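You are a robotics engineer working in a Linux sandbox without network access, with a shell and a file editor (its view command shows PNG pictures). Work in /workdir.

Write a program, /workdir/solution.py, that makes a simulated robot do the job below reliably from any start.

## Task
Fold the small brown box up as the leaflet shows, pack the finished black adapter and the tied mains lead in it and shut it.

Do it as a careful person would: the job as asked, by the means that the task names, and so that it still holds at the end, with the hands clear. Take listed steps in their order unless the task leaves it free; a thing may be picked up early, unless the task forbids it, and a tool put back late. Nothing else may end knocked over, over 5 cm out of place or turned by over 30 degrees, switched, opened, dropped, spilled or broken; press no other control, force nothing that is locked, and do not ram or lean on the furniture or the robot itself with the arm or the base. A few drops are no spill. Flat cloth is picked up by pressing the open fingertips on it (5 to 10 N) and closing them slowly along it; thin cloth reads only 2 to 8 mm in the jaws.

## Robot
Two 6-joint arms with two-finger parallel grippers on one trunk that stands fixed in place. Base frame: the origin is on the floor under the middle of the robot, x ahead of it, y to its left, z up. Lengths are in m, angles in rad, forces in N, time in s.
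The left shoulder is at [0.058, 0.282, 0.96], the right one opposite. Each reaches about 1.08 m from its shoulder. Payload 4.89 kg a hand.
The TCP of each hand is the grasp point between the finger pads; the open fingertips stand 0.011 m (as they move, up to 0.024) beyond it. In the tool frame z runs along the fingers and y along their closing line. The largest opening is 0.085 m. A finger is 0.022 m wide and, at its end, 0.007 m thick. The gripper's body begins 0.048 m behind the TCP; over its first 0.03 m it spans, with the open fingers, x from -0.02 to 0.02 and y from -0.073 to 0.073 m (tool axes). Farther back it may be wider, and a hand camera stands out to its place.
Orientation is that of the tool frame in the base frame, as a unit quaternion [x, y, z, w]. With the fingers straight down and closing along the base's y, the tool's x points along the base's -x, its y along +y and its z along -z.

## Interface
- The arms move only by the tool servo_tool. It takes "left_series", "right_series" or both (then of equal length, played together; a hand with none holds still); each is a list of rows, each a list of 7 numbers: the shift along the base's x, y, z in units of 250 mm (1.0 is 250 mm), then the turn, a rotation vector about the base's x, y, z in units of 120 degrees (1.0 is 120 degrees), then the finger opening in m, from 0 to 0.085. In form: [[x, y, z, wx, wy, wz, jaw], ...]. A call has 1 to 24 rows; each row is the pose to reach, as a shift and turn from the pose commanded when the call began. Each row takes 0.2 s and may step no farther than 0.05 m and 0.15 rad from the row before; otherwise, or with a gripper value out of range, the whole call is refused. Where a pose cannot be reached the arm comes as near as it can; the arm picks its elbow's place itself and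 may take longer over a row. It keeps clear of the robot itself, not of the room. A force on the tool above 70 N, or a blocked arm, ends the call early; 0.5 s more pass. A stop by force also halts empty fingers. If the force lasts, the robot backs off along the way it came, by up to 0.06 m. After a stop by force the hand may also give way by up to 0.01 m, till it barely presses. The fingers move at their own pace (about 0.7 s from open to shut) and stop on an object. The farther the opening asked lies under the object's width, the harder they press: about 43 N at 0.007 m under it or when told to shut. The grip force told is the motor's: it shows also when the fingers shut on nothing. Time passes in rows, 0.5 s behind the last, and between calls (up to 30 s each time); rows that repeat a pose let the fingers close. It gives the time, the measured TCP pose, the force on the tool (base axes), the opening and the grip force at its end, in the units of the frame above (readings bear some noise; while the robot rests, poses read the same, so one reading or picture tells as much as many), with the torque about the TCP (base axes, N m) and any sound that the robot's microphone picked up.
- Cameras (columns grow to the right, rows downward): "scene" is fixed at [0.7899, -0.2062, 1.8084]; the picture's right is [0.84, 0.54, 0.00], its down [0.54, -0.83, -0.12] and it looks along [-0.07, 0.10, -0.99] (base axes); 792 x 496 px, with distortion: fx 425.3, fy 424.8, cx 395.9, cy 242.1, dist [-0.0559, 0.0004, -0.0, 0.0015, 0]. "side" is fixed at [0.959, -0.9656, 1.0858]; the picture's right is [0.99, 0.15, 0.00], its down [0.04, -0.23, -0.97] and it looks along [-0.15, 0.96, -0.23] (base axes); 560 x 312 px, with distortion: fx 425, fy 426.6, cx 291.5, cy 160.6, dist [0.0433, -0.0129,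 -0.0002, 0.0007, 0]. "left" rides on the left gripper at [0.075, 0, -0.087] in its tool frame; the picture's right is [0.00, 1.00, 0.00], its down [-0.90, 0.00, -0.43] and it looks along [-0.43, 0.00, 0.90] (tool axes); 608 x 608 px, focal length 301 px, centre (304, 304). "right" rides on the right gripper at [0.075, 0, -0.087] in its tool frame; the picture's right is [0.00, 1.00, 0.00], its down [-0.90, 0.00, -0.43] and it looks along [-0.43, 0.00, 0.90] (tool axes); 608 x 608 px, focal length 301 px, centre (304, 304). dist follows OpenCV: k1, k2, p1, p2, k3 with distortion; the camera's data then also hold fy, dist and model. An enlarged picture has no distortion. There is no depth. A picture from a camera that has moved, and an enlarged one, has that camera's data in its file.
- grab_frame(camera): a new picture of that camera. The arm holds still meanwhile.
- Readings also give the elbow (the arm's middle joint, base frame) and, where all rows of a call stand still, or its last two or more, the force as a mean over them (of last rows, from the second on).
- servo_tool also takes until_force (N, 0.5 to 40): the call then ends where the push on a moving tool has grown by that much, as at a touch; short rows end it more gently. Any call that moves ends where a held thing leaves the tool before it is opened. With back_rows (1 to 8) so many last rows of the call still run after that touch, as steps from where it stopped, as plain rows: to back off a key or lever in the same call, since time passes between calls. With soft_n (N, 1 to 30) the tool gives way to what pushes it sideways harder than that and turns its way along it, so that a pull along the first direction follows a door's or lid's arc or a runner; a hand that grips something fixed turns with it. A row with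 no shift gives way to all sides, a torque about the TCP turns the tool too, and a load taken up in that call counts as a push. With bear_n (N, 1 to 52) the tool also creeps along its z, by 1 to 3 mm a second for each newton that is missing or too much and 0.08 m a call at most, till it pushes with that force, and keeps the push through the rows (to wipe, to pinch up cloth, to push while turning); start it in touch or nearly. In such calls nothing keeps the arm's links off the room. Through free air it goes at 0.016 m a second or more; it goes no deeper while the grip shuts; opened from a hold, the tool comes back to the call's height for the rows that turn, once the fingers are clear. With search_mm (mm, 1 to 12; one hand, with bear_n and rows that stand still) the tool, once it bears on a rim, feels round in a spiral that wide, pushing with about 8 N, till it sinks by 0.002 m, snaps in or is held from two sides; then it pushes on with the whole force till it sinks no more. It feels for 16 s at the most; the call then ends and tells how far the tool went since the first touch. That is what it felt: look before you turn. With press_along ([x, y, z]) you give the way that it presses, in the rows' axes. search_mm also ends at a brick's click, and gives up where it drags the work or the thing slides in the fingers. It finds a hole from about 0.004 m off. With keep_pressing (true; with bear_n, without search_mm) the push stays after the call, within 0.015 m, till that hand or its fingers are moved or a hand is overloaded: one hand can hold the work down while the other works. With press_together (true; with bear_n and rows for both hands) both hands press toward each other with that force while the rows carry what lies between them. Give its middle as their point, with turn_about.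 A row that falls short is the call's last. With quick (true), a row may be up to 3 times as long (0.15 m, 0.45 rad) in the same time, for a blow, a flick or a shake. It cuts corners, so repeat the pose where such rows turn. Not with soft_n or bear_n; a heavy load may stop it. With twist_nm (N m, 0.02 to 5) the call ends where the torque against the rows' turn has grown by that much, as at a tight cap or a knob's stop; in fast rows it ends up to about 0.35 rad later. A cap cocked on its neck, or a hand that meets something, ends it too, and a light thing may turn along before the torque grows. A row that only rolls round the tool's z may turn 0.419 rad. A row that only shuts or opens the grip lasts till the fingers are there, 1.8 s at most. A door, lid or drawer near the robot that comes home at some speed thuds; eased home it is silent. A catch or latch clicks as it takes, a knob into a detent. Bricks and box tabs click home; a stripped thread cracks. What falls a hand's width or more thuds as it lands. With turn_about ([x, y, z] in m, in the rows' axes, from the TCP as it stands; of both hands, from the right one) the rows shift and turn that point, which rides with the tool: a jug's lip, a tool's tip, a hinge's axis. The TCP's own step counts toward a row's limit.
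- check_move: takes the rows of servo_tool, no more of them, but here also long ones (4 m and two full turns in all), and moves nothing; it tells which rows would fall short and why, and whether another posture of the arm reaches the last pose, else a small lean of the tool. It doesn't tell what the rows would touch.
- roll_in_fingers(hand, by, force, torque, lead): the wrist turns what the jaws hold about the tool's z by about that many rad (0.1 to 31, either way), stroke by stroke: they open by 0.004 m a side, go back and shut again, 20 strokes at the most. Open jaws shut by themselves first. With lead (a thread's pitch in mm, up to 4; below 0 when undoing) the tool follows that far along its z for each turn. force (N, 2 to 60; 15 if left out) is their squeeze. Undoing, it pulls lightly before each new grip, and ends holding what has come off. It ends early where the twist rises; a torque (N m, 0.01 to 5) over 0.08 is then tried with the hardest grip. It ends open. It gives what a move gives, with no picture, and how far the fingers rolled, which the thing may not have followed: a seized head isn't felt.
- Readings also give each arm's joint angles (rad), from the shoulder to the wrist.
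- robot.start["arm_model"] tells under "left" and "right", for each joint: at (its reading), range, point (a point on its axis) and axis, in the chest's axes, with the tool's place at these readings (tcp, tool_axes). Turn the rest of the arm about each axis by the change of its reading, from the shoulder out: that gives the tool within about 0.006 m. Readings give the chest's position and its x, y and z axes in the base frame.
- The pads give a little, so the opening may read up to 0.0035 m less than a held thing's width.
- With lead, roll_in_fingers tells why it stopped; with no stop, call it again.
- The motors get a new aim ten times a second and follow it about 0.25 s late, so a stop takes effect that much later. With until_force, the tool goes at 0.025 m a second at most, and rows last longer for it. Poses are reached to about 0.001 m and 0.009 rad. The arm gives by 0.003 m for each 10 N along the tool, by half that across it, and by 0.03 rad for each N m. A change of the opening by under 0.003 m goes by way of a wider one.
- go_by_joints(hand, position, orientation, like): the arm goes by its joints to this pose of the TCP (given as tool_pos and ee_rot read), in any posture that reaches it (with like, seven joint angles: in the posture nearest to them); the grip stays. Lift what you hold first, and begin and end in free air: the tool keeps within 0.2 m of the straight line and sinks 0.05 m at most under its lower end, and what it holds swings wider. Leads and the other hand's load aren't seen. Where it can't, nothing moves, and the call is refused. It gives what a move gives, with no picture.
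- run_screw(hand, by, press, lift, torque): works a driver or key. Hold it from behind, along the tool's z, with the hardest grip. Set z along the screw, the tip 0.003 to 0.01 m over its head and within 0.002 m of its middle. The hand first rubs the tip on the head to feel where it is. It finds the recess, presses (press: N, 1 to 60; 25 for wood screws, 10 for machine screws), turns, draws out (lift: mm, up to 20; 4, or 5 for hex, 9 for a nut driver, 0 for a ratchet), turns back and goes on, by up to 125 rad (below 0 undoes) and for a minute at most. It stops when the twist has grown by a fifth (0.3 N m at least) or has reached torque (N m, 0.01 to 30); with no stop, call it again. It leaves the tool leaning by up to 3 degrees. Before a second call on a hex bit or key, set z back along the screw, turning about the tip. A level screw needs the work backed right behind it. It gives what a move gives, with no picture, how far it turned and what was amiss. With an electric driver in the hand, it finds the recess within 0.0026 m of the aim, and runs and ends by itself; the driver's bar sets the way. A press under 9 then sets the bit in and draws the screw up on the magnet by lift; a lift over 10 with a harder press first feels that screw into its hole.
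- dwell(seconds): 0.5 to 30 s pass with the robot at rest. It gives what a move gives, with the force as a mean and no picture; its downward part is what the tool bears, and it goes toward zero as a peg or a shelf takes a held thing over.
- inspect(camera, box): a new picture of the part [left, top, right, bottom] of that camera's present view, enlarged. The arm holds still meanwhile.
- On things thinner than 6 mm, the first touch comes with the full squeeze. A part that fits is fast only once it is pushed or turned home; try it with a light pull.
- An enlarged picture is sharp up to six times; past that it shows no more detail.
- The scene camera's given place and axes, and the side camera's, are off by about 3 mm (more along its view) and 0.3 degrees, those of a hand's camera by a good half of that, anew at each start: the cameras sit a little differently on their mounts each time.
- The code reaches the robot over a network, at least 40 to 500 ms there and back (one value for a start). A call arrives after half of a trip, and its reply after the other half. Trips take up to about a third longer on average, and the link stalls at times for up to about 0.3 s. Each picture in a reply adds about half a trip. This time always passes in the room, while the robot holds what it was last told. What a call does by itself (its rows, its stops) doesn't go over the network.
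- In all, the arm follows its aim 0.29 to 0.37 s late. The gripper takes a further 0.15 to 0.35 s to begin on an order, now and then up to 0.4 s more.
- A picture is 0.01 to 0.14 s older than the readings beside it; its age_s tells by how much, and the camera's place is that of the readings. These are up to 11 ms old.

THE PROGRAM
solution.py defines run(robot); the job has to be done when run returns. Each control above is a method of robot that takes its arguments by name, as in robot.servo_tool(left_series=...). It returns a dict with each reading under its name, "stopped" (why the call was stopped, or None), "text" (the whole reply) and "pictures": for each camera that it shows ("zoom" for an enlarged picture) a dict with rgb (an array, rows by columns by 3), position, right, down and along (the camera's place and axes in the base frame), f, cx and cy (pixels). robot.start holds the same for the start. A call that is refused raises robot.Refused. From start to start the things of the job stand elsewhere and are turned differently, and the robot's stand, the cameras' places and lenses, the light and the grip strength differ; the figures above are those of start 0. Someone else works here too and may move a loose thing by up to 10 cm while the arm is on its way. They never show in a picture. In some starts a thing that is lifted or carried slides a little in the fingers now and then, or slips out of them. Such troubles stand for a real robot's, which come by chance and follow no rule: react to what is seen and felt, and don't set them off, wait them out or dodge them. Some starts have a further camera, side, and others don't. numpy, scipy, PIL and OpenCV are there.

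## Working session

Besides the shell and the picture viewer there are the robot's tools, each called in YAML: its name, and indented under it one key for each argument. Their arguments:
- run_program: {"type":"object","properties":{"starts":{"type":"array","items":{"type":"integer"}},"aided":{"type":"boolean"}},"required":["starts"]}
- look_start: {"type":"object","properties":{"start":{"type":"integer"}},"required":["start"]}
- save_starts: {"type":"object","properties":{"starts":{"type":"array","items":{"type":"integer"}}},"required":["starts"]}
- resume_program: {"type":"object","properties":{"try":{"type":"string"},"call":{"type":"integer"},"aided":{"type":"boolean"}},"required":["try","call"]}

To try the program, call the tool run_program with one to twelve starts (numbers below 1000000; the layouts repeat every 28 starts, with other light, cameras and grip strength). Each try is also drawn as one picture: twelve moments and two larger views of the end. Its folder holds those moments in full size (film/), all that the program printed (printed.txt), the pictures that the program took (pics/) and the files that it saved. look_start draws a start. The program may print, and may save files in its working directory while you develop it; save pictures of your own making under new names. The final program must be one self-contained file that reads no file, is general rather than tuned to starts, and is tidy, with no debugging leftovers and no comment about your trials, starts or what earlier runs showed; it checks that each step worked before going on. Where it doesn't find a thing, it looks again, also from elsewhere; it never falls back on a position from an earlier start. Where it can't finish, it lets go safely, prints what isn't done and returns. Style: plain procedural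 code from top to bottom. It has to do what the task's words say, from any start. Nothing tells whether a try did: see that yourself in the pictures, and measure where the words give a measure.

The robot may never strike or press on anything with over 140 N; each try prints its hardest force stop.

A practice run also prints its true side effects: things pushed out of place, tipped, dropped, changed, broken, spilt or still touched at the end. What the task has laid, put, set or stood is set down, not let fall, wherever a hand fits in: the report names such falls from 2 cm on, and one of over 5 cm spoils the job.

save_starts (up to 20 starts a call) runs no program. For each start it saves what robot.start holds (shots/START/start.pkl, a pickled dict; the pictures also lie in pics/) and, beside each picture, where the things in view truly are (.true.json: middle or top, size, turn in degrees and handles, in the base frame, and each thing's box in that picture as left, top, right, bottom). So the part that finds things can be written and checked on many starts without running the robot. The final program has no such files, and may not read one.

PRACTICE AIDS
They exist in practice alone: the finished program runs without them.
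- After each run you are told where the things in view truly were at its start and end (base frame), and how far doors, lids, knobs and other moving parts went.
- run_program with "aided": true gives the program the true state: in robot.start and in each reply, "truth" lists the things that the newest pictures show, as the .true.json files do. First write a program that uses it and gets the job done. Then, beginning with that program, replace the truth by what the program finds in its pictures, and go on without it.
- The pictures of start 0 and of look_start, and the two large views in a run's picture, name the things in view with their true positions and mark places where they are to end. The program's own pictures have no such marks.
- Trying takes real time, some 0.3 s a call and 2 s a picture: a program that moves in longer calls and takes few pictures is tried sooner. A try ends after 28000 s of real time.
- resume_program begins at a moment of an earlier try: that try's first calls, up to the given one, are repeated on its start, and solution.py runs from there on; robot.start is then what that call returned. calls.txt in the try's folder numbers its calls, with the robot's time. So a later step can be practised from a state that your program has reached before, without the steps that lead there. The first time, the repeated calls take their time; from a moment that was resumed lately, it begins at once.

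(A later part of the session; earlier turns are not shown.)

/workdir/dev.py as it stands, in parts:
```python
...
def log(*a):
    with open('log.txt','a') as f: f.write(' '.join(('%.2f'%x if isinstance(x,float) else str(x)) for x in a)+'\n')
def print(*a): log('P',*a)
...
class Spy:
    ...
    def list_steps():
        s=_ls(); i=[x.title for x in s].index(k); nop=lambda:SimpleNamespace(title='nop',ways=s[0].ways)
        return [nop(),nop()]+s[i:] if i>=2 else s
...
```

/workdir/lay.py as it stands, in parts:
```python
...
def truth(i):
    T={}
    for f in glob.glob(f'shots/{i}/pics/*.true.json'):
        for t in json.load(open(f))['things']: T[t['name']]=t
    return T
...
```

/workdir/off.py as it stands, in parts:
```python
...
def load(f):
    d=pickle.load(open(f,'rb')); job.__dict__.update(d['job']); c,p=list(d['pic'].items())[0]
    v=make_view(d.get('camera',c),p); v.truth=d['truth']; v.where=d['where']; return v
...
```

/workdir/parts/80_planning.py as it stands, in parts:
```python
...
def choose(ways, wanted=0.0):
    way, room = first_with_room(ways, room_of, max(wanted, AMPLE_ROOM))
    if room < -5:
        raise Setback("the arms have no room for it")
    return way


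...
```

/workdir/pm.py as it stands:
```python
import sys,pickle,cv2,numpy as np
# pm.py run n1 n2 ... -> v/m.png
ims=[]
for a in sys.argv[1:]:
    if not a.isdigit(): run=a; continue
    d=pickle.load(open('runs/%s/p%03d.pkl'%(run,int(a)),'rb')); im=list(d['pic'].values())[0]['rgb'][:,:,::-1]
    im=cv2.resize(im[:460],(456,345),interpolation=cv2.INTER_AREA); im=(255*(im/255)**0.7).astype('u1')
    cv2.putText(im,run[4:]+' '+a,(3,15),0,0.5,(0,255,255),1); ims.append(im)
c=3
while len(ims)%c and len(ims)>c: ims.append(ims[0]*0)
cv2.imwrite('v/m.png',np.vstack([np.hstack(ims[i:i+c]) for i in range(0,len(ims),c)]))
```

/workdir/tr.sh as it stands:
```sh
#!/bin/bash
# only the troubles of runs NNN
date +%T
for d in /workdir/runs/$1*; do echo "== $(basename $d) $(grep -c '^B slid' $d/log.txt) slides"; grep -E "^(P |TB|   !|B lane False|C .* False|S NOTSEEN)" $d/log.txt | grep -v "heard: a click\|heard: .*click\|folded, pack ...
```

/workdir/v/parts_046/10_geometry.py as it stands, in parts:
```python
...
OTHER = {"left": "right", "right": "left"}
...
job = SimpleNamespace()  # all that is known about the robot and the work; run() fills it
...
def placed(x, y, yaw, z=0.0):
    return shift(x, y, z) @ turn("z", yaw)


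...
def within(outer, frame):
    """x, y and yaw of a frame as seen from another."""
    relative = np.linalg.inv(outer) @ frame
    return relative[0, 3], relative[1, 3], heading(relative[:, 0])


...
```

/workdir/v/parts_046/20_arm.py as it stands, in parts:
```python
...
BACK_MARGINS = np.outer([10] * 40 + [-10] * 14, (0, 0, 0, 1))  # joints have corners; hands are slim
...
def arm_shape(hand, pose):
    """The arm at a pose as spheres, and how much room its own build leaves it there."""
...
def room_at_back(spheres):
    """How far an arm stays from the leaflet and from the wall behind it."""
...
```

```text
truly, parts that move: small brown box inner wall turns from 90 (shut) to 0 (open) degrees: -0 at the start, -0 to 104.9 on the way, 88.5 at the end; small brown box lid flap turns from 90 (shut) to 0 (open) degrees: -0 at the start, -0 to 121.2 on the way, 87 at the end; small brown box wall top turns from 90 (shut) to 0 (open) degrees: -0 at the start, -0 to 102.3 on the way, 90.8 at the end; small brown box lid turns from 90 (shut) to 0 (open) degrees: -0 at the start, -0.7 to 92.9 on the way, 92.9 at the end; small brown box front wall turns from 90 (shut) to 0 (open) degrees: -0 at the start, -0 to 90.5 on the way, 89.5 at the end; small brown box right lid wing turns from 90 (shut) to 0 (open) degrees: 0 at the start, 0 to 154.9 on the way, 92.4 at the end; small brown box left lid wing turns from 90 (shut) to 0 (open) degrees: 0 at the start, 0 to 156.1 on the way, 93.1 at the end; small brown box right front ear turns from 90 (shut) to 0 (open) degrees: -0 at the start, -72.2 to 149.3 on the way, 89.6 at the end

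start 127: the program ran to its end; ended at 872 s after 293 calls; force stops 0; side effects: none; picture: runs/053_start127/film.png
truly, at the start (base frame, m): small brown box middle [0.671, -0.029, 0.741], turned 35.0 degrees; finished black adapter middle [0.996, -0.195, 0.764], turned 177.0 degrees; small brown box inside top [0.67, -0.028, 0.742], turned 35.0 degrees; tied mains lead middle [0.476, 0.238, 0.754], turned 68.0 degrees; line lamp switch rocker middle [0.802, 0.378, 1.193], turned to 7.0 degrees (shut -7.0, open 7.0); small brown box left front ear middle [0.628, -0.167, 0.741], turned to -0.0 degrees (shut 90.0, open 0.0); small brown box inner wall middle [0.756, -0.153, 0.741], turned to -0.0 degrees (shut 90.0, open 0.0); small brown box wall top middle [0.739, -0.128, 0.741], turned to -0.0 degrees (shut 90.0, open 0.0); leaflet middle [0.878, 0.181, 0.883], turned -50.0 degrees; small brown box right lid wing middle [0.653, 0.178, 0.741], turned to 0.0 degrees (shut 90.0, open 0.0); small brown box front wall middle [0.722, -0.103, 0.741], turned to -0.0 degrees (shut 90.0, open 0.0); small brown box left side middle [0.577, -0.094, 0.741], turned to -0.0 degrees (shut 90.0, open 0.0); small brown box lid flap middle [0.523, 0.184, 0.741], turned to -0.0 degrees (shut 90.0, open 0.0); small brown box right back ear middle [0.713, 0.109, 0.741], turned to 0.0 degrees (shut 90.0, open 0.0); small brown box lid middle [0.57, 0.116, 0.741], turned to -0.0 degrees (shut 90.0, open 0.0); small brown box right front ear middle [0.815, -0.037, 0.741], turned to -0.0 degrees (shut 90.0, open 0.0)
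truly, at the end (base frame, m): small brown box middle [0.679, -0.029, 0.741], turned 36.0 degrees; finished black adapter middle [0.689, -0.043, 0.765], turned -55.0 degrees; small brown box inside top [0.678, -0.029, 0.742], turned 36.0 degrees; tied mains lead middle [0.657, 0.0, 0.756], turned 36.0 degrees; small brown box wall top middle [0.714, -0.078, 0.797], turned to 88.1 degrees (shut 90.0, open 0.0); line lamp switch rocker middle [0.802, 0.378, 1.193], turned to 7.0 degrees (shut -7.0, open 7.0); small brown box front wall middle [0.716, -0.08, 0.769], turned to 89.5 degrees (shut 90.0, open 0.0); small brown box right front ear middle [0.76, -0.045, 0.768], turned to 89.6 degrees (shut 90.0, open 0.0); small brown box lid flap middle [0.711, -0.073, 0.772], turned to 87.5 degrees (shut 90.0, open 0.0); small brown box inner wall middle [0.713, -0.076, 0.769], turned to 91.1 degrees (shut 90.0, open 0.0); small brown box lid middle [0.676, -0.025, 0.797], turned to 92.4 degrees (shut 90.0, open 0.0); small brown box left front ear middle [0.669, -0.111, 0.768], turned to 89.6 degrees (shut 90.0, open 0.0); small brown box back wall middle [0.642, 0.022, 0.769], turned to 87.9 degrees (shut 90.0, open 0.0); small brown box right back ear middle [0.689, 0.052, 0.768], turned to 89.6 degrees (shut 90.0, open 0.0); small brown box right lid wing middle [0.744, 0.02, 0.776], turned to 91.7 degrees (shut 90.0, open 0.0); small brown box right side middle [0.748, 0.021, 0.769], turned to 91.2 degrees (shut 90.0, open 0.0)
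truly, parts that move: line lamp switch rocker turns from -7 (shut) to 7 (open) degrees: 7 at the start, 7 to 7 on the way, 7 at the end; small brown box left front ear turns from 90 (shut) to 0 (open) degrees: -0 at the start, -71.5 to 150.3 on the way, 89.6 at the end; small brown box inner wall turns from 90 (shut) to 0 (open) degrees: -0 at the start, -0 to 105.1 on the way, 91.1 at the end; small brown box wall top turns from 90 (shut) to 0 (open) degrees: -0 at the start, -0 to 100.2 on the way, 88.1 at the end; small brown box right lid wing turns from 90 (shut) to 0 (open) degrees: 0 at the start, 0 to 153.8 on the way, 91.7 at the end; small brown box front wall turns from 90 (shut) to 0 (open) degrees: -0 at the start, -0.1 to 90.5 on the way, 89.5 at the end; small brown box left side turns from 90 (shut) to 0 (open) degrees: -0 at the start, -0 to 161 on the way, 91.1 at the end; small brown box lid flap turns from 90 (shut) to 0 (open) degrees: -0 at the start, -0 to 125.6 on the way, 87.5 at the end

start 128: the program ran to its end; ended at 911 s after 330 calls; force stops 0; side effects: none; picture: runs/053_start128/film.png
truly, at the start (base frame, m): small brown box middle [0.734, -0.032, 0.741], turned 28.0 degrees; finished black adapter middle [0.97, -0.352, 0.764], turned -34.0 degrees; small brown box inside top [0.734, -0.031, 0.742], turned 28.0 degrees; tied mains lead middle [0.578, 0.23, 0.755], turned 1.0 degrees; small brown box lid flap middle [0.612, 0.196, 0.741], turned to -0.0 degrees (shut 90.0, open 0.0); small brown box left lid wing middle [0.558, 0.078, 0.741], turned to 0.0 degrees (shut 90.0, open 0.0); small brown box lid middle [0.651, 0.124, 0.741], turned to 0.0 degrees (shut 90.0, open 0.0); small brown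 box left back ear middle [0.592, -0.007, 0.741], turned to 0.0 degrees (shut 90.0, open 0.0); small brown box back wall middle [0.692, 0.047, 0.741], turned to -0.0 degrees (shut 90.0, open 0.0); small brown box right lid wing middle [0.741, 0.175, 0.741], turned to 0.0 degrees (shut 90.0, open 0.0); small brown box right back ear middle [0.793, 0.1, 0.741], turned to 0.0 degrees (shut 90.0, open 0.0); small brown box left side middle [0.634, -0.086, 0.741], turned to -0.0 degrees (shut 90.0, open 0.0); small brown box right side middle [0.835, 0.022, 0.741], turned to 0.0 degrees (shut 90.0, open 0.0); line lamp switch rocker middle [0.873, 0.307, 1.193], turned to 7.0 degrees (shut -7.0, open 7.0); small brown box left front ear middle [0.676, -0.164, 0.741], turned to -0.0 degrees (shut 90.0, open 0.0); small brown box front wall middle [0.777, -0.112, 0.741], turned to -0.0 degrees (shut 90.0, open 0.0)
truly, at the end (base frame, m): small brown box middle [0.71, -0.067, 0.741], turned 33.0 degrees; finished black adapter middle [0.721, -0.081, 0.765], turned -59.0 degrees; small brown box inside top [0.71, -0.066, 0.742], turned 33.0 degrees; tied mains lead middle [0.691, -0.041, 0.756], turned 34.0 degrees; small brown box wall top middle [0.743, -0.117, 0.797], turned to 87.7 degrees (shut 90.0, open 0.0); line lamp switch rocker middle [0.873, 0.307, 1.193], turned to 7.0 degrees (shut -7.0, open 7.0); small brown box back wall middle [0.676, -0.014, 0.769], turned to 87.9 degrees (shut 90.0, open 0.0); small brown box right back ear middle [0.724, 0.014, 0.768], turned to 89.6 degrees (shut 90.0, open 0.0); small brown box lid middle [0.707, -0.062, 0.797], turned to 92.4 degrees (shut 90.0, open 0.0); small brown box front wall middle [0.745, -0.119, 0.769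], turned to 89.5 degrees (shut 90.0, open 0.0); small brown box lid flap middle [0.74, -0.112, 0.772], turned to 87.5 degrees (shut 90.0, open 0.0); small brown box inner wall middle [0.742, -0.114, 0.769], turned to 91.5 degrees (shut 90.0, open 0.0); small brown box right front ear middle [0.79, -0.086, 0.768], turned to 89.6 degrees (shut 90.0, open 0.0); small brown box left back ear middle [0.631, -0.048, 0.768], turned to 89.6 degrees (shut 90.0, open 0.0); small brown box left front ear middle [0.697, -0.148, 0.768], turned to 89.6 degrees (shut 90.0, open 0.0); small brown box right lid wing middle [0.777, -0.02, 0.776], turned to 92.9 degrees (shut 90.0, open 0.0)
truly, parts that move: small brown box lid flap turns from 90 (shut) to 0 (open) degrees: -0 at the start, -0.1 to 126 on the way, 87.5 at the end; small brown box left lid wing turns from 90 (shut) to 0 (open) degrees: 0 at the start, 0 to 154.1 on the way, 91.8 at the end; small brown box lid turns from 90 (shut) to 0 (open) degrees: 0 at the start, -0.1 to 92.7 on the way, 92.4 at the end; small brown box left back ear turns from 90 (shut) to 0 (open) degrees: 0 at the start, -69.2 to 149.4 on the way, 89.6 at the end; small brown box back wall turns from 90 (shut) to 0 (open) degrees: -0 at the start, -0.2 to 90.4 on the way, 87.9 at the end; small brown box right lid wing turns from 90 (shut) to 0 (open) degrees: 0 at the start, 0 to 155.8 on the way, 92.9 at the end; small brown box right back ear turns from 90 (shut) to 0 (open) degrees: 0 at the start, -67.9 to 149.8 on the way, 89.6 at the end; small brown box left side turns from 90 (shut) to 0 (open) degrees: -0 at the start, -0 to 160.4 on the way, 91.3 at the end

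start 129: the program ran to its end; ended at 889 s after 283 calls; force stops 0; side effects: none; picture: runs/053_start129/film.png
truly, at the start (base frame, m): small brown box middle [0.616, -0.041, 0.741], turned -2.0 degrees; finished black adapter middle [0.643, -0.332, 0.764], turned 49.0 degrees; small brown box inside top [0.616, -0.04, 0.742], turned -2.0 degrees; tied mains lead middle [0.774, 0.282, 0.754], turned 47.0 degrees; small brown box inner wall middle [0.61, -0.191, 0.741], turned to -0.0 degrees (shut 90.0, open 0.0); small brown box wall top middle [0.611, -0.162, 0.741], turned to -0.0 degrees (shut 90.0, open 0.0); small brown box front wall middle [0.612, -0.131, 0.741], turned to -0.0 degrees (shut 90.0, open 0.0); small brown box right front ear middle [0.726, -0.135, 0.741], turned to -0.0 degrees (shut 90.0, open 0.0); small brown box lid flap middle [0.627, 0.218, 0.741], turned to -0.0 degrees (shut 90.0, open 0.0); small brown box left front ear middle [0.499, -0.125, 0.741], turned to -0.0 degrees (shut 90.0, open 0.0); small brown box lid middle [0.624, 0.135, 0.741], turned to -0.0 degrees (shut 90.0, open 0.0); small brown box right side middle [0.73, -0.046, 0.741], turned to -0.0 degrees (shut 90.0, open 0.0); small brown box left lid wing middle [0.521, 0.143, 0.741], turned to 0.0 degrees (shut 90.0, open 0.0); small brown box right lid wing middle [0.727, 0.134, 0.741], turned to 0.0 degrees (shut 90.0, open 0.0); leaflet middle [0.899, -0.057, 0.883], turned -85.0 degrees; small brown box left side middle [0.502, -0.036, 0.741], turned to -0.0 degrees (shut 90.0, open 0.0)
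truly, at the end (base frame, m): small brown box middle [0.62, -0.041, 0.741], turned -5.0 degrees; finished black adapter middle [0.618, -0.058, 0.765], turned -95.0 degrees; small brown box inside top [0.62, -0.04, 0.742], turned -5.0 degrees; tied mains lead middle [0.624, -0.004, 0.756], turned -5.0 degrees; small brown box wall top middle [0.615, -0.101, 0.797], turned to 89.0 degrees (shut 90.0, open 0.0); small brown box right front ear middle [0.671, -0.105, 0.768], turned to 89.6 degrees (shut 90.0, open 0.0); line lamp switch rocker middle [0.985, 0.2, 1.193], turned to 7.0 degrees (shut -7.0, open 7.0); small brown box lid flap middle [0.616, -0.095, 0.774], turned to 88.2 degrees (shut 90.0, open 0.0); small brown box front wall middle [0.615, -0.103, 0.769], turned to 89.5 degrees (shut 90.0, open 0.0); small brown box lid middle [0.621, -0.036, 0.797], turned to 91.7 degrees (shut 90.0, open 0.0); small brown box inner wall middle [0.616, -0.098, 0.769], turned to 90.3 degrees (shut 90.0, open 0.0); small brown box right lid wing middle [0.702, -0.046, 0.777], turned to 92.2 degrees (shut 90.0, open 0.0); small brown box right side middle [0.705, -0.048, 0.769], turned to 91.3 degrees (shut 90.0, open 0.0); small brown box left front ear middle [0.559, -0.096, 0.768], turned to 89.6 degrees (shut 90.0, open 0.0); leaflet middle [0.899, -0.057, 0.883], turned -85.0 degrees; small brown box left lid wing middle [0.539, -0.032, 0.776], turned to 91.0 degrees (shut 90.0, open 0.0)
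truly, parts that move: small brown box inner wall turns from 90 (shut) to 0 (open) degrees: -0 at the start, -0 to 105.4 on the way, 90.3 at the end; small brown box wall top turns from 90 (shut) to 0 (open) degrees: -0 at the start, -0 to 102.2 on the way, 89 at the end; small brown box front wall turns from 90 (shut) to 0 (open) degrees: -0 at the start, -0.1 to 90.5 on the way, 89.5 at the end; small brown box right front ear turns from 90 (shut) to 0 (open) degrees: -0 at the start, -67 to 150.3 on the way, 89.6 at the end; small brown box lid flap turns from 90 (shut) to 0 (open) degrees: -0 at the start, -0 to 126.6 on the way, 88.2 at the end; small brown box left front ear turns from 90 (shut) to 0 (open) degrees: -0 at the start, -74.1 to 149.9 on the way, 89.6 at the end; small brown box lid turns from 90 (shut) to 0 (open) degrees: -0 at the start, -0.2 to 91.9 on the way, 91.7 at the end; small brown box right side turns from 90 (shut) to 0 (open) degrees: -0 at the start, -0 to 159.8 on the way, 91.3 at the end

start 130: the program ran to its end; ended at 839 s after 303 calls; force stops 0; side effects: none; picture: runs/053_start130/film.png
truly, at the start (base frame, m): small brown box middle [0.406, -0.408, 0.741], turned -24.0 degrees; finished black adapter middle [0.422, -0.789, 0.764], turned -125.0 degrees; small brown box inside top [0.407, -0.407, 0.742], turned -24.0 degrees; tied mains lead middle [0.569, -0.088, 0.754], turned 45.0 degrees; small brown box lid flap middle [0.513, -0.171, 0.741], turned to -0.0 degrees (shut 90.0, open 0.0); small brown box left lid wing middle [0.386, -0.201, 0.741], turned to 0.0 degrees (shut 90.0, open 0.0); white adapter cover middle [0.38, -1.012, 0.749], turned 3.0 degrees; small brown box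 lid middle [0.479, -0.246, 0.741], turned to -0.0 degrees (shut 90.0, open 0.0); small brown box right lid wing middle [0.574, -0.286, 0.741], turned to 0.0 degrees (shut 90.0, open 0.0); small brown box left back ear middle [0.339, -0.28, 0.741], turned to 0.0 degrees (shut 90.0, open 0.0); small brown box back wall middle [0.443, -0.325, 0.741], turned to -0.0 degrees (shut 90.0, open 0.0); white adapter cover middle [0.474, -1.018, 0.749], turned -2.0 degrees; white coiled lead middle [0.331, -1.176, 0.745], turned -175.0 degrees; line lamp switch rocker middle [0.785, -0.25, 1.193], turned to 7.0 degrees (shut -7.0, open 7.0); small brown box right back ear middle [0.547, -0.373, 0.741], turned to 0.0 degrees (shut 90.0, open 0.0); leaflet middle [0.71, -0.378, 0.883], turned -87.0 degrees
truly, at the end (base frame, m): small brown box middle [0.411, -0.391, 0.741], turned -12.0 degrees; finished black adapter middle [0.407, -0.414, 0.765], turned -101.0 degrees; small brown box inside top [0.411, -0.39, 0.742], turned -12.0 degrees; tied mains lead middle [0.419, -0.356, 0.756], turned -11.0 degrees; line lamp switch rocker middle [0.785, -0.25, 1.193], turned to 7.0 degrees (shut -7.0, open 7.0); small brown box back wall middle [0.424, -0.329, 0.769], turned to 88.1 degrees (shut 90.0, open 0.0); small brown box right back ear middle [0.478, -0.344, 0.768], turned to 89.6 degrees (shut 90.0, open 0.0); small brown box lid middle [0.412, -0.386, 0.796], turned to 92.3 degrees (shut 90.0, open 0.0); small brown box left back ear middle [0.368, -0.321, 0.768], turned to 89.6 degrees (shut 90.0, open 0.0); small brown box wall top middle [0.398, -0.45, 0.797], turned to 91.3 degrees (shut 90.0, open 0.0); small brown box right lid wing middle [0.491, -0.406, 0.776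], turned to 92.5 degrees (shut 90.0, open 0.0); small brown box right front ear middle [0.453, -0.461, 0.768], turned to 89.6 degrees (shut 90.0, open 0.0); small brown box right side middle [0.494, -0.408, 0.769], turned to 91.3 degrees (shut 90.0, open 0.0); leaflet middle [0.71, -0.378, 0.883], turned -87.0 degrees; small brown box left lid wing middle [0.33, -0.372, 0.776], turned to 90.4 degrees (shut 90.0, open 0.0); small brown box front wall middle [0.398, -0.452, 0.769], turned to 89.5 degrees (shut 90.0, open 0.0)
truly, parts that move: small brown box lid flap turns from 90 (shut) to 0 (open) degrees: -0 at the start, -0 to 123.7 on the way, 87.6 at the end; small brown box left lid wing turns from 90 (shut) to 0 (open) degrees: 0 at the start, 0 to 152.1 on the way, 90.4 at the end; small brown box lid turns from 90 (shut) to 0 (open) degrees: -0 at the start, -0.7 to 92.3 on the way, 92.3 at the end; small brown box right lid wing turns from 90 (shut) to 0 (open) degrees: 0 at the start, 0 to 155.1 on the way, 92.5 at the end; small brown box left back ear turns from 90 (shut) to 0 (open) degrees: 0 at the start, -71.4 to 150.3 on the way, 89.6 at the end; small brown box back wall turns from 90 (shut) to 0 (open) degrees: -0 at the start, -0.8 to 90.4 on the way, 88.1 at the end; line lamp switch rocker turns from -7 (shut) to 7 (open) degrees: 7 at the start, 7 to 7 on the way, 7 at the end; small brown box right back ear turns from 90 (shut) to 0 (open) degrees: 0 at the start, -71.3 to 150 on the way, 89.6 at the end

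start 131: the program ran to its end; ended at 867 s after 301 calls; force stops 0; side effects: none; picture: runs/053_start131/film.png
truly, at the start (base frame, m): small brown box middle [0.635, -0.093, 0.741], turned 53.0 degrees; finished black adapter middle [0.813, -0.332, 0.764], turned 111.0 degrees; small brown box inside top [0.634, -0.092, 0.742], turned 53.0 degrees; tied mains lead middle [0.4, 0.196, 0.754], turned 92.0 degrees; leaflet middle [0.764, 0.202, 0.883], turned -43.0 degrees; line lamp switch rocker middle [0.767, 0.343, 1.193], turned to 7.0 degrees (shut -7.0, open 7.0); small brown box right lid wing middle [0.555, 0.098, 0.741], turned to 0.0 degrees (shut 90.0, open 0.0); small brown box right back ear middle [0.633, 0.051, 0.741], turned to 0.0 degrees (shut 90.0, open 0.0); small brown box left front ear middle [0.636, -0.237, 0.741], turned to -0.0 degrees (shut 90.0, open 0.0); small brown box right side middle [0.704, -0.002, 0.741], turned to -0.0 degrees (shut 90.0, open 0.0); small brown box lid middle [0.494, 0.014, 0.741], turned to -0.0 degrees (shut 90.0, open 0.0); small brown box lid flap middle [0.429, 0.064, 0.741], turned to -0.0 degrees (shut 90.0, open 0.0); small brown box inner wall middle [0.754, -0.184, 0.741], turned to -0.0 degrees (shut 90.0, open 0.0); small brown box back wall middle [0.563, -0.038, 0.741], turned to -0.0 degrees (shut 90.0, open 0.0); small brown box left side middle [0.565, -0.184, 0.741], turned to -0.0 degrees (shut 90.0, open 0.0); small brown box wall top middle [0.731, -0.166, 0.741], turned to -0.0 degrees (shut 90.0, open 0.0)
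truly, at the end (base frame, m): small brown box middle [0.676, -0.083, 0.741], turned 36.0 degrees; finished black adapter middle [0.687, -0.099, 0.765], turned -52.0 degrees; small brown box inside top [0.675, -0.082, 0.742], turned 36.0 degrees; tied mains lead middle [0.653, -0.054, 0.756], turned 36.0 degrees; small brown box wall top middle [0.712, -0.132, 0.797], turned to 87.5 degrees (shut 90.0, open 0.0); small brown box right front ear middle [0.757, -0.099, 0.768], turned to 89.6 degrees (shut 90.0, open 0.0); small brown box lid flap middle [0.708, -0.127, 0.772], turned to 87.4 degrees (shut 90.0, open 0.0); small brown box front wall middle [0.713, -0.134, 0.769], turned to 89.5 degrees (shut 90.0, open 0.0); line lamp switch rocker middle [0.767, 0.343, 1.193], turned to 7.0 degrees (shut -7.0, open 7.0); small brown box inner wall middle [0.71, -0.13, 0.77], turned to 91.8 degrees (shut 90.0, open 0.0); small brown box lid middle [0.673, -0.079, 0.796], turned to 92.5 degrees (shut 90.0, open 0.0); small brown box left front ear middle [0.666, -0.165, 0.769], turned to 89.6 degrees (shut 90.0, open 0.0); leaflet middle [0.765, 0.203, 0.883], turned -43.0 degrees; small brown box right lid wing middle [0.74, -0.033, 0.776], turned to 92.6 degrees (shut 90.0, open 0.0); small brown box right side middle [0.745, -0.033, 0.769], turned to 91.3 degrees (shut 90.0, open 0.0); small brown box left lid wing middle [0.609, -0.129, 0.776], turned to 92.9 degrees (shut 90.0, open 0.0)
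truly, parts that move: line lamp switch rocker turns from -7 (shut) to 7 (open) degrees: 7 at the start, 7 to 7 on the way, 7 at the end; small brown box right lid wing turns from 90 (shut) to 0 (open) degrees: 0 at the start, 0 to 155.3 on the way, 92.6 at the end; small brown box right back ear turns from 90 (shut) to 0 (open) degrees: 0 at the start, -69.9 to 149.6 on the way, 89.6 at the end; small brown box left front ear turns from 90 (shut) to 0 (open) degrees: -0 at the start, -74.8 to 150.9 on the way, 89.6 at the end; small brown box right side turns from 90 (shut) to 0 (open) degrees: -0 at the start, -0 to 160.6 on the way, 91.3 at the end; small brown box lid turns from 90 (shut) to 0 (open) degrees: -0 at the start, -0.7 to 92.5 on the way, 92.5 at the end; small brown box lid flap turns from 90 (shut) to 0 (open) degrees: -0 at the start, -0 to 124.7 on the way, 87.4 at the end; small brown box inner wall turns from 90 (shut) to 0 (open) degrees: -0 at the start, -0 to 105.3 on the way, 91.8 at the end

start 132: the program ran to its end; ended at 804 s after 294 calls; force stops 0; side effects: none; picture: runs/053_start132/film.png
truly, at the start (base frame, m): small brown box middle [0.707, -0.062, 0.741], turned 41.0 degrees; finished black adapter middle [0.819, -0.289, 0.764], turned -63.0 degrees; small brown box inside top [0.707, -0.061, 0.742], turned 41.0 degrees; tied mains lead middle [0.325, 0.16, 0.754], turned 178.0 degrees; line lamp switch rocker middle [0.767, 0.343, 1.193], turned to 7.0 degrees (shut -7.0, open 7.0); leaflet middle [0.759, 0.225, 0.883], turned -45.0 degrees; small brown box left front ear middle [0.679, -0.203, 0.741], turned to -0.0 degrees (shut 90.0, open 0.0); small brown box lid flap middle [0.538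, 0.135, 0.741], turned to -0.0 degrees (shut 90.0, open 0.0); small brown box right lid wing middle [0.668, 0.142, 0.741], turned to 0.0 degrees (shut 90.0, open 0.0); small brown box lid middle [0.592, 0.072, 0.741], turned to -0.0 degrees (shut 90.0, open 0.0); small brown box left side middle [0.621, -0.136, 0.741], turned to -0.0 degrees (shut 90.0, open 0.0); small brown box inner wall middle [0.805, -0.176, 0.741], turned to -0.0 degrees (shut 90.0, open 0.0); small brown box wall top middle [0.786, -0.153, 0.741], turned to -0.0 degrees (shut 90.0, open 0.0); small brown box front wall middle [0.766, -0.13, 0.741], turned to -0.0 degrees (shut 90.0, open 0.0); small brown box right back ear middle [0.736, 0.08, 0.741], turned to 0.0 degrees (shut 90.0, open 0.0); small brown box left lid wing middle [0.512, 0.007, 0.741], turned to 0.0 degrees (shut 90.0, open 0.0)
truly, at the end (base frame, m): small brown box middle [0.681, -0.084, 0.741], turned 35.0 degrees; finished black adapter middle [0.694, -0.102, 0.765], turned -53.0 degrees; small brown box inside top [0.68, -0.083, 0.742], turned 35.0 degrees; tied mains lead middle [0.66, -0.056, 0.756], turned 36.0 degrees; small brown box wall top middle [0.716, -0.133, 0.797], turned to 87.4 degrees (shut 90.0, open 0.0); small brown box right front ear middle [0.761, -0.101, 0.768], turned to 89.6 degrees (shut 90.0, open 0.0); small brown box lid flap middle [0.712, -0.128, 0.773], turned to 87.8 degrees (shut 90.0, open 0.0); small brown box front wall middle [0.717, -0.135, 0.769], turned to 89.5 degrees (shut 90.0, open 0.0); small brown box lid middle [0.678, -0.08, 0.797], turned to 92.1 degrees (shut 90.0, open 0.0); small brown box inner wall middle [0.714, -0.131, 0.77], turned to 91.9 degrees (shut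 90.0, open 0.0); line lamp switch rocker middle [0.767, 0.343, 1.193], turned to 7.0 degrees (shut -7.0, open 7.0); small brown box left front ear middle [0.67, -0.165, 0.768], turned to 89.6 degrees (shut 90.0, open 0.0); leaflet middle [0.759, 0.225, 0.883], turned -45.0 degrees; small brown box right lid wing middle [0.746, -0.035, 0.776], turned to 92.9 degrees (shut 90.0, open 0.0); small brown box right side middle [0.751, -0.035, 0.769], turned to 91.3 degrees (shut 90.0, open 0.0); small brown box left lid wing middle [0.613, -0.129, 0.776], turned to 92.5 degrees (shut 90.0, open 0.0)
truly, parts that move: line lamp switch rocker turns from -7 (shut) to 7 (open) degrees: 7 at the start, 7 to 7 on the way, 7 at the end; small brown box left front ear turns from 90 (shut) to 0 (open) degrees: -0 at the start, -68.6 to 149.8 on the way, 89.6 at the end; small brown box lid flap turns from 90 (shut) to 0 (open) degrees: -0 at the start, -0 to 124.2 on the way, 87.8 at the end; small brown box right lid wing turns from 90 (shut) to 0 (open) degrees: 0 at the start, 0 to 155.9 on the way, 92.9 at the end; small brown box lid turns from 90 (shut) to 0 (open) degrees: -0 at the start, -0.7 to 92.6 on the way, 92.1 at the end; small brown box left side turns from 90 (shut) to 0 (open) degrees: -0 at the start, -0 to 160.2 on the way, 91.3 at the end; small brown box inner wall turns from 90 (shut) to 0 (open) degrees: -0 at the start, -0 to 105 on the way, 91.9 at the end; small brown box wall top turns from 90 (shut) to 0 (open) degrees: -0 at the start, -0 to 102.2 on the way, 87.4 at the end

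start 133: the program ran to its end; ended at 905 s after 311 calls; force stops 0; side effects: none; picture: runs/053_start133/film.png
truly, at the start (base frame, m): small brown box middle [0.689, -0.083, 0.741], turned 45.0 degrees; finished black adapter middle [0.848, -0.292, 0.764], turned -134.0 degrees; small brown box inside top [0.688, -0.082, 0.742], turned 45.0 degrees; tied mains lead middle [0.407, 0.106, 0.754], turned -109.0 degrees; line lamp switch rocker middle [0.767, 0.343, 1.193], turned to 7.0 degrees (shut -7.0, open 7.0); small brown box left front ear middle [0.672, -0.226, 0.741], turned to -0.0 degrees (shut 90.0, open 0.0); small brown box lid flap middle [0.505, 0.1, 0.741], turned to -0.0 degrees (shut 90.0, open 0.0); small brown box right lid wing middle [0.633, 0.117, 0.741], turned to 0.0 degrees (shut 90.0, open 0.0); small brown box lid middle [0.563, 0.042, 0.741], turned to -0.0 degrees (shut 90.0, open 0.0); small brown box inner wall middle [0.796, -0.189, 0.741], turned to -0.0 degrees (shut 90.0, open 0.0); small brown box wall top middle [0.774, -0.168, 0.741], turned to -0.0 degrees (shut 90.0, open 0.0); small brown box left side middle [0.608, -0.164, 0.741], turned to -0.0 degrees (shut 90.0, open 0.0); small brown box front wall middle [0.753, -0.146, 0.741], turned to -0.0 degrees (shut 90.0, open 0.0); leaflet middle [0.835, 0.144, 0.883], turned -43.0 degrees; small brown box right back ear middle [0.705, 0.061, 0.741], turned to 0.0 degrees (shut 90.0, open 0.0); small brown box left lid wing middle [0.488, -0.03, 0.741], turned to 0.0 degrees (shut 90.0, open 0.0)
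truly, at the end (base frame, m): small brown box middle [0.672, -0.086, 0.741], turned 34.0 degrees; finished black adapter middle [0.685, -0.104, 0.765], turned -53.0 degrees; small brown box inside top [0.671, -0.085, 0.742], turned 34.0 degrees; tied mains lead middle [0.649, -0.056, 0.756], turned 35.0 degrees; small brown box wall top middle [0.706, -0.135, 0.797], turned to 88.0 degrees (shut 90.0, open 0.0); small brown box right front ear middle [0.752, -0.103, 0.768], turned to 89.6 degrees (shut 90.0, open 0.0); line lamp switch rocker middle [0.767, 0.343, 1.193], turned to 7.0 degrees (shut -7.0, open 7.0); small brown box front wall middle [0.707, -0.137, 0.769], turned to 89.5 degrees (shut 90.0, open 0.0); small brown box inner wall middle [0.704, -0.133, 0.769], turned to 91.3 degrees (shut 90.0, open 0.0); small brown box lid middle [0.67, -0.082, 0.794], turned to 93.3 degrees (shut 90.0, open 0.0); small brown box lid flap middle [0.703, -0.13, 0.768], turned to 86.7 degrees (shut 90.0, open 0.0); small brown box right lid wing middle [0.738, -0.038, 0.773], turned to 93.6 degrees (shut 90.0, open 0.0); small brown box left front ear middle [0.66, -0.167, 0.768], turned to 89.6 degrees (shut 90.0, open 0.0); small brown box right side middle [0.742, -0.037, 0.769], turned to 91.2 degrees (shut 90.0, open 0.0); small brown box left lid wing middle [0.604, -0.13, 0.773], turned to 92.8 degrees (shut 90.0, open 0.0); small brown box left side middle [0.602, -0.134, 0.769], turned to 91.2 degrees (shut 90.0, open 0.0)
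truly, parts that move: line lamp switch rocker turns from -7 (shut) to 7 (open) degrees: 7 at the start, 7 to 7 on the way, 7 at the end; small brown box left front ear turns from 90 (shut) to 0 (open) degrees: -0 at the start, -69.5 to 150.4 on the way, 89.6 at the end; small brown box lid flap turns from 90 (shut) to 0 (open) degrees: -0 at the start, -0 to 125.5 on the way, 86.7 at the end; small brown box right lid wing turns from 90 (shut) to 0 (open) degrees: 0 at the start, 0 to 156.8 on the way, 93.6 at the end; small brown box lid turns from 90 (shut) to 0 (open) degrees: -0 at the start, -0.7 to 93.3 on the way, 93.3 at the end; small brown box inner wall turns from 90 (shut) to 0 (open) degrees: -0 at the start, -0 to 105.2 on the way, 91.3 at the end; small brown box wall top turns from 90 (shut) to 0 (open) degrees: -0 at the start, -0 to 102.6 on the way, 88 at the end; small brown box left side turns from 90 (shut) to 0 (open) degrees: -0 at the start, -0 to 160.5 on the way, 91.2 at the end

start 134: the program ran to its end; ended at 850 s after 298 calls; force stops 0; side effects: none; picture: runs/053_start134/film.png
truly, at the start (base frame, m): small brown box middle [0.711, -0.068, 0.741], turned 74.0 degrees; finished black adapter middle [0.953, -0.16, 0.764], turned -179.0 degrees; small brown box inside top [0.71, -0.068, 0.742], turned 74.0 degrees; tied mains lead middle [0.381, 0.196, 0.754], turned 143.0 degrees; leaflet middle [0.76, 0.217, 0.883], turned -41.0 degrees; small brown box right lid wing middle [0.566, 0.08, 0.741], turned to 0.0 degrees (shut 90.0, open 0.0); small brown box right back ear middle [0.656, 0.065, 0.741], turned to 0.0 degrees (shut 90.0, open 0.0); line lamp switch rocker middle [0.767, 0.343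, 1.193], turned to 7.0 degrees (shut -7.0, open 7.0); small brown box lid flap middle [0.462, 0.002, 0.741], turned to -0.0 degrees (shut 90.0, open 0.0); small brown box lid middle [0.541, -0.021, 0.741], turned to -0.0 degrees (shut 90.0, open 0.0); small brown box back wall middle [0.624, -0.044, 0.741], turned to -0.0 degrees (shut 90.0, open 0.0); small brown box left back ear middle [0.595, -0.154, 0.741], turned to 0.0 degrees (shut 90.0, open 0.0); small brown box left side middle [0.68, -0.178, 0.741], turned to -0.0 degrees (shut 90.0, open 0.0); small brown box right side middle [0.742, 0.041, 0.741], turned to -0.0 degrees (shut 90.0, open 0.0); small brown box left lid wing middle [0.51, -0.119, 0.741], turned to 0.0 degrees (shut 90.0, open 0.0); small brown box left front ear middle [0.766, -0.202, 0.741], turned to -0.0 degrees (shut 90.0, open 0.0)
truly, at the end (base frame, m): small brown box middle [0.683, -0.078, 0.741], turned 34.0 degrees; finished black adapter middle [0.693, -0.094, 0.765], turned -54.0 degrees; small brown box inside top [0.682, -0.077, 0.742], turned 34.0 degrees; tied mains lead middle [0.661, -0.048, 0.756], turned 34.0 degrees; small brown box wall top middle [0.716, -0.128, 0.797], turned to 87.1 degrees (shut 90.0, open 0.0); small brown box right front ear middle [0.763, -0.096, 0.768], turned to 89.6 degrees (shut 90.0, open 0.0); small brown box lid flap middle [0.713, -0.122, 0.772], turned to 87.5 degrees (shut 90.0, open 0.0); small brown box front wall middle [0.718, -0.13, 0.769], turned to 89.5 degrees (shut 90.0, open 0.0); small brown box inner wall middle [0.715, -0.125, 0.77], turned to 92.2 degrees (shut 90.0, open 0.0); small brown box lid middle [0.68, -0.073, 0.797], turned to 92.4 degrees (shut 90.0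, open 0.0); line lamp switch rocker middle [0.767, 0.343, 1.193], turned to 7.0 degrees (shut -7.0, open 7.0); small brown box left front ear middle [0.67, -0.159, 0.768], turned to 89.6 degrees (shut 90.0, open 0.0); small brown box right lid wing middle [0.749, -0.03, 0.776], turned to 92.6 degrees (shut 90.0, open 0.0); leaflet middle [0.765, 0.222, 0.883], turned -42.0 degrees; small brown box right side middle [0.753, -0.03, 0.769], turned to 91.3 degrees (shut 90.0, open 0.0); small brown box left lid wing middle [0.614, -0.122, 0.776], turned to 92.0 degrees (shut 90.0, open 0.0)
truly, parts that move: small brown box right lid wing turns from 90 (shut) to 0 (open) degrees: 0 at the start, 0 to 155.3 on the way, 92.6 at the end; small brown box right back ear turns from 90 (shut) to 0 (open) degrees: 0 at the start, -71.4 to 149.9 on the way, 89.6 at the end; line lamp switch rocker turns from -7 (shut) to 7 (open) degrees: 7 at the start, 7 to 7 on the way, 7 at the end; small brown box lid flap turns from 90 (shut) to 0 (open) degrees: -0 at the start, -0 to 122.6 on the way, 87.5 at the end; small brown box lid turns from 90 (shut) to 0 (open) degrees: -0 at the start, -1.4 to 92.6 on the way, 92.4 at the end; small brown box back wall turns from 90 (shut) to 0 (open) degrees: -0 at the start, -0.7 to 90.4 on the way, 87.9 at the end; small brown box left back ear turns from 90 (shut) to 0 (open) degrees: 0 at the start, -71.5 to 149.9 on the way, 89.6 at the end; small brown box left side turns from 90 (shut) to 0 (open) degrees: -0 at the start, -0 to 161 on the way, 91.3 at the end

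start 135: the program ran to its end; ended at 864 s after 292 calls; force stops 0; side effects: none; picture: runs/053_start135/film.png
truly, at the start (base frame, m): small brown box middle [0.734, -0.043, 0.741], turned 60.0 degrees; finished black adapter middle [1.004, -0.217, 0.764], turned -173.0 degrees; small brown box inside top [0.733, -0.042, 0.742], turned 60.0 degrees; tied mains lead middle [0.45, 0.175, 0.754], turned -81.0 degrees; line lamp switch rocker middle [0.838, 0.343, 1.193], turned to 7.0 degrees (shut -7.0, open 7.0); small brown box left front ear middle [0.754, -0.186, 0.741], turned to -0.0 degrees (shut 90.0, open 0.0); small brown box left side middle [0.677, -0.142, 0.741], turned to -0.0 degrees (shut 90.0, open 0.0); small brown box left back ear middle [0.6, -0.097, 0.741], turned to 0.0 degrees (shut 90.0, open 0.0); small brown box wall top middle [0.838, -0.103, 0.741], turned to -0.0 degrees (shut 90.0, open 0.0); small brown box inner wall middle [0.864, -0.118, 0.741], turned to -0.0 degrees (shut 90.0, open 0.0); small brown box front wall middle [0.812, -0.088, 0.741], turned to -0.0 degrees (shut 90.0, open 0.0); small brown box right lid wing middle [0.629, 0.137, 0.741], turned to 0.0 degrees (shut 90.0, open 0.0); small brown box right back ear middle [0.713, 0.1, 0.741], turned to 0.0 degrees (shut 90.0, open 0.0); leaflet middle [0.947, 0.123, 0.883], turned -45.0 degrees; small brown box back wall middle [0.656, 0.002, 0.741], turned to -0.0 degrees (shut 90.0, open 0.0); small brown box right side middle [0.791, 0.056, 0.741], turned to -0.0 degrees (shut 90.0, open 0.0)
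truly, at the end (base frame, m): small brown box middle [0.721, -0.072, 0.741], turned 36.0 degrees; finished black adapter middle [0.731, -0.087, 0.765], turned -50.0 degrees; small brown box inside top [0.72, -0.071, 0.742], turned 36.0 degrees; tied mains lead middle [0.697, -0.039, 0.756], turned 36.0 degrees; small brown box wall top middle [0.756, -0.12, 0.797], turned to 87.8 degrees (shut 90.0, open 0.0); small brown box lid flap middle [0.752, -0.115, 0.772], turned to 87.2 degrees (shut 90.0, open 0.0); small brown box front wall middle [0.757, -0.122, 0.769], turned to 89.5 degrees (shut 90.0, open 0.0); small brown box lid middle [0.717, -0.067, 0.796], turned to 92.7 degrees (shut 90.0, open 0.0); small brown box right front ear middle [0.801, -0.087, 0.768], turned to 89.6 degrees (shut 90.0, open 0.0); small brown box inner wall middle [0.754, -0.118, 0.769], turned to 91.5 degrees (shut 90.0, open 0.0); line lamp switch rocker middle [0.838, 0.343, 1.193], turned to 7.0 degrees (shut -7.0, open 7.0); small brown box left front ear middle [0.71, -0.153, 0.768], turned to 89.6 degrees (shut 90.0, open 0.0); small brown box right lid wing middle [0.785, -0.022, 0.775], turned to 93.9 degrees (shut 90.0, open 0.0); small brown box right side middle [0.79, -0.022, 0.769], turned to 91.2 degrees (shut 90.0, open 0.0); small brown box left lid wing middle [0.653, -0.118, 0.775], turned to 91.1 degrees (shut 90.0, open 0.0); small brown box left side middle [0.651, -0.122, 0.769], turned to 90.7 degrees (shut 90.0, open 0.0)
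truly, parts that move: line lamp switch rocker turns from -7 (shut) to 7 (open) degrees: 7 at the start, 7 to 7 on the way, 7 at the end; small brown box left front ear turns from 90 (shut) to 0 (open) degrees: -0 at the start, -70.6 to 150.1 on the way, 89.6 at the end; small brown box left side turns from 90 (shut) to 0 (open) degrees: -0 at the start, -0 to 160.8 on the way, 90.7 at the end; small brown box left back ear turns from 90 (shut) to 0 (open) degrees: 0 at the start, -70.5 to 150.3 on the way, 89.6 at the end; small brown box wall top turns from 90 (shut) to 0 (open) degrees: -0 at the start, -0.9 to 102.4 on the way, 87.8 at the end; small brown box inner wall turns from 90 (shut) to 0 (open) degrees: -0 at the start, -0 to 106.1 on the way, 91.5 at the end; small brown box front wall turns from 90 (shut) to 0 (open) degrees: -0 at the start, -0.1 to 90.5 on the way, 89.5 at the end; small brown box right lid wing turns from 90 (shut) to 0 (open) degrees: 0 at the start, 0 to 157.4 on the way, 93.9 at the end
```

```bash
cd /workdir && ./tr.sh 053
```

```text
01:44:55
== 053_start124 1 slides
P Trouble as I tried to pack the adapter: the fingers met something on their way down to the adapter
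== 053_start125 2 slides
== 053_start126 1 slides
== 053_start127 0 slides
== 053_start128 1 slides
   ! 290 806 set_down>travel  l [-53.1 173.8 179.3] F[0.4 0.4 0.1] j0.0  heard: thud | stopped in row 10 (left hand): the held thing left the tool; the commanded pose is now the measured one
P Trouble as I tried to pack the lead: stopped in row 10 (left hand): the held thing left the tool; the commanded pose is now the measured one
== 053_start129 0 slides
== 053_start130 2 slides
== 053_start131 1 slides
   ! 237 699 set_down>travel  r [ -2.7 -112.2 104.1] F[ 0.1 -0.8 -0.6] j0.0  stopped in row 21 (right hand): the held thing left the tool; the commanded pose is now the measured one
P Trouble as I tried to pack the adapter: stopped in row 21 (right hand): the held thing left the tool; the commanded pose is now the measured one
== 053_start132 1 slides
== 053_start133 1 slides
== 053_start134 1 slides
P Trouble as I tried to pack the lead: the fingers did not close on the lead
== 053_start135 1 slides
```

```bash
cd /workdir && cat > t25.py <<'E'
exec(open('off.py').read())
for d in sys.argv[1:]:
    last=None
    for p in sorted(glob.glob(f'runs/{d}/p*.pkl')):
        D=pickle.load(open(p,'rb')); t=D['truth'].get('leaflet')
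        if t and (last is None or np.linalg.norm(np.subtract(t['centre'],last))>0.0005):
            last=t['centre']; print(d,p[-8:],last,t['yaw'],t.get('size'))
    job.__dict__.update(D['job'])
    print(' est',np.array(within(job.leaflet,placed(t['centre'][0]*1000,t['centre'][1]*1000,t['yaw']+90))))
E
python3 t25.py 053_start134 053_start131 050_start120; grep -n "^D \|^B slid\|^T " runs/053_start134/log.txt | head -8 | cut -c1-80;  grep " pic left" runs/053_start134/log.txt | awk '{printf "%s ",$2}'
```

```text
053_start134 p001.pkl [0.76, 0.217, 0.883] -41.0 [0.42, 0.145, 0.287]
053_start134 p189.pkl [0.765, 0.222, 0.883] -42.0 [0.42, 0.145, 0.287]
 est [76.  35.8 -1.2]
053_start131 p001.pkl [0.764, 0.202, 0.883] -43.0 [0.42, 0.145, 0.287]
053_start131 p202.pkl [0.765, 0.203, 0.883] -43.0 [0.42, 0.145, 0.287]
 est [71.1  2.8 -0.8]
050_start120 p001.pkl [0.686, -0.44, 0.883] -90.0 [0.42, 0.145, 0.287]
050_start120 p097.pkl [0.686, -0.441, 0.883] -90.0 [0.42, 0.145, 0.287]
 est [73.4 -2.1 -0.3]
36:D 71 fold up the left side
52:D 114 fold up the right side
67:D 158 turn in the left front ear
82:D 204 turn in the right front ear
97:D 246 turn in the left back ear
112:D 290 turn in the right back ear
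119:B slid to [170.   0. -12.]
139:D 350 raise the front wall
2 7 10 13 16 31 45 58 71 84 97 106 120 136 149 158 175 189 206 219 228 240 253 256 263 266 268 279 284 297 
```

```bash
cd /workdir && awk '$2+0>=158 && $2+0<=190 && /^   /' runs/053_start134/log.txt | cut -c1-150 | grep -v "take_places>lower\|>take_places" | tail -22; cat > t26.py <<'E'
exec(open('off.py').read())
for d in sorted(glob.glob('runs/05[03]_start*')):
    v=load(sorted(glob.glob(d+'/p*.pkl'))[12]); t=v.truth.get('leaflet')
    if t: print(d[-3:],np.array(within(job.leaflet,placed(t['centre'][0]*1000,t['centre'][1]*1000,t['yaw']+90))).round(),end=' ')
E
python3 t26.py; python3 pm.py runs/053_start134 1 176 189
```

```text
   . 167 488 fold_up>scoop  l [-133.9 194.5 25.1] F[-8.6 1.2 3.5] j0.0 LW=32 
   . 168 490 fold_up>scoop  l [-144.7 193.3 1.5] F[-0.6 -0. 0.1] j0.0 LW=10 
   . 169 493 fold_up>scoop  l [-114.5 194.1 27.4] F[-1.9 0.3 0.8] j0.0 LW=61 
   . 170 495 f>fold_up  l [-61.5 193.6 16.4] F[0.5 0.2 1.9] j0.0 LW=154 
   . 171 506 f>fold_up   
   . 172 508 f>fold_up  l [-114.1 193.6 84. ] F[-0.6 0.7 -1.1] j0.0 LW=92 
   . 173 514 look_from>travel  l [-18.4 268.3 289.7] F[ 0.9 0.6 -0.4] j85.0 r [ 41.2 -105.5 276.6] F[ 0.1 -0.3 -0.6] j85.0  
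   . 174 516 look_from>travel  l [ 0. 282.7 328.9] F[ 0.1 -0.6 1. ] j85.0 r [ 48.4 -154.2 329.7] F[0.3 0.6 0. ] j85.0  
   . 175 survey>look_from pic left 
   . 176 survey>look_from pic right 
   . 177 523 take_places>travel  l [ 0.7 225.5 85.5] F[ 0.1 -0.2 -0.4] j0.0 r [151.4 194.8 47.6] F[ 0.5 0.2 -0.5] j0.1 BW=2 
   . 180 531 fold_up>scoop  r [151. 194.5 4.5] F[-1.5 -0.8 2.2] j0.1 FL=11 
   . 181 533 fold_up>scoop  r [143.1 193.8 1.1] F[ 7.7 -0.8 0.9] j0.1 RW=2 
   . 182 536 fold_up>scoop  r [135.5 193.8 26.1] F[7.8 1. 3.7] j0.1 RW=33 
   . 183 537 fold_up>scoop  r [145. 195. 0.6] F[-0.6 -1.1 0.8] j0.1 RW=11 
   . 184 540 fold_up>scoop  r [113.2 194.4 25.8] F[ 0.9 -0.3 0.5] j0.1 RW=64 
   . 185 543 f>fold_up  r [ 61.9 193.6 16.5] F[ 1. -0.1 0.7] j0.1 RW=155 FL=10 
   . 186 554 f>fold_up   
   . 187 556 f>fold_up  r [111.8 194. 83.5] F[ 0.7 -0.1 0.1] j0.1 RW=93 
   . 188 560 look_from>travel  l [ -1.6 284.6 330.3] F[-0.4 0.1 -0.4] j85.0 r [ 49.2 -155.1 328.2] F[0.6 0.5 0. ] j84.8 FL=14 
   . 189 survey>look_from pic left 
   . 190 survey>look_from pic right 
112 [69.  2. -1.] 113 [73. -1.  0.] 115 [69.  0.  0.] 116 [70. 25.  0.] 117 [70. -2.  0.] 118 [70.  1.  0.] 119 [ 71. -23.   0.] 120 [73. -1. -0.] 121 [71.  2. -0.] 122 [72. -3.  0.] 123 [71. -0. -0.] 124 [71.  8. -0.] 125 [ 70. -33.   1.] 126 [71. -9. -0.] 127 [72. 10.  0.] 128 [70. -2.  1.] 129 [69.  1.  0.] 130 [74.  0.  0.] 131 [70.  3. -1.] 132 [70.  4. -1.] 133 [71. -3.  0.] 134 [69. 36. -0.] 135 [70.  5. -1.] Traceback (most recent call last):
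  File "/workdir/pm.py", line 6, in <module>
    d=pickle.load(open('runs/%s/p%03d.pkl'%(run,int(a)),'rb')); im=list(d['pic'].values())[0]['rgb'][:,:,::-1]
                  ~~~~^^^^^^^^^^^^^^^^^^^^^^^^^^^^^^^^^^^^^^^
FileNotFoundError: [Errno 2] No such file or directory: 'runs/runs/053_start134/p001.pkl'
```

View /workdir/v/m.png

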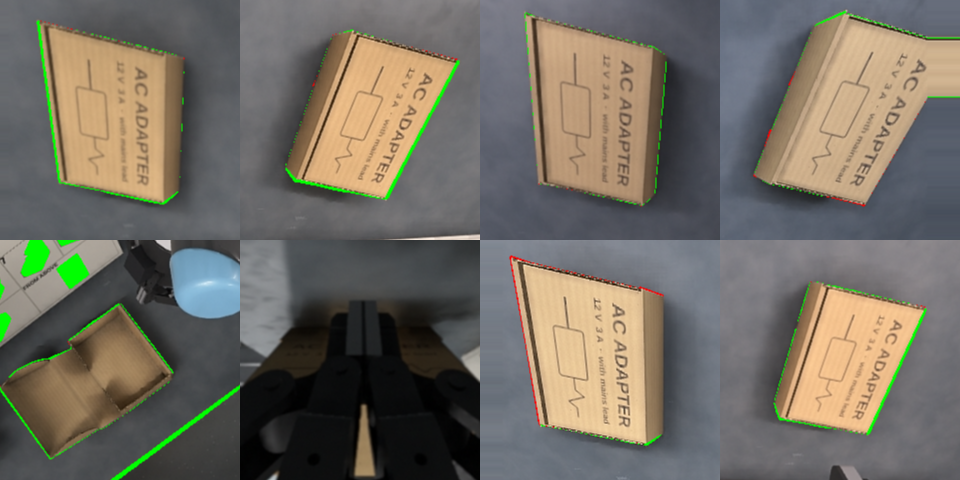

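```bash
cd /workdir && cat > t26.py <<'E'
exec(open('off.py').read())
import re
for d in sorted(glob.glob('runs/05[03]_start*')):
    L=open(d+'/log.txt').read().split('\n'); out=[]
    S={s.title:s for s in list_steps()}
    for i,l in enumerate(L):
        if l.startswith('D ') and not 'pack' in l:
            title=l.split(' ',2)[2]
            n=[int(x.split()[1]) for x in L[:i] if ' pic ' in x][-1]
            D=pickle.load(open(d+'/p%03d.pkl'%n,'rb')); job.__dict__.update(D['job'])
            w=choose(S[title].ways(job.box),3)
            best=min((room_at_back(sp[None]),k,tag) for tag,h,ps in (('w',w.hand,w.poses),('h',OTHER[w.hand],[w.hold])) for p in ps for k,sp in enumerate(arm_shape(h,p)[0]+BACK_MARGINS))
            if best[0]<16: out.append('%s:%.0f#%d%s'%(''.join(x[0] for x in title.split()[-3:]),*best))
    print(d[-3:],*out)
E
python3 t26.py
```

```text
112 ote:15#39w
113 trs:15#50w
114
115
116
117
118 ote:13#39w
119 tfw:8#39w
120 rfe:14#53w
121
122
123
124
125
126
127
128 trs:11#32w
129
130
131 trw:14#50w
132
133
134 trw:9#50w
135 trs:13#32w
```

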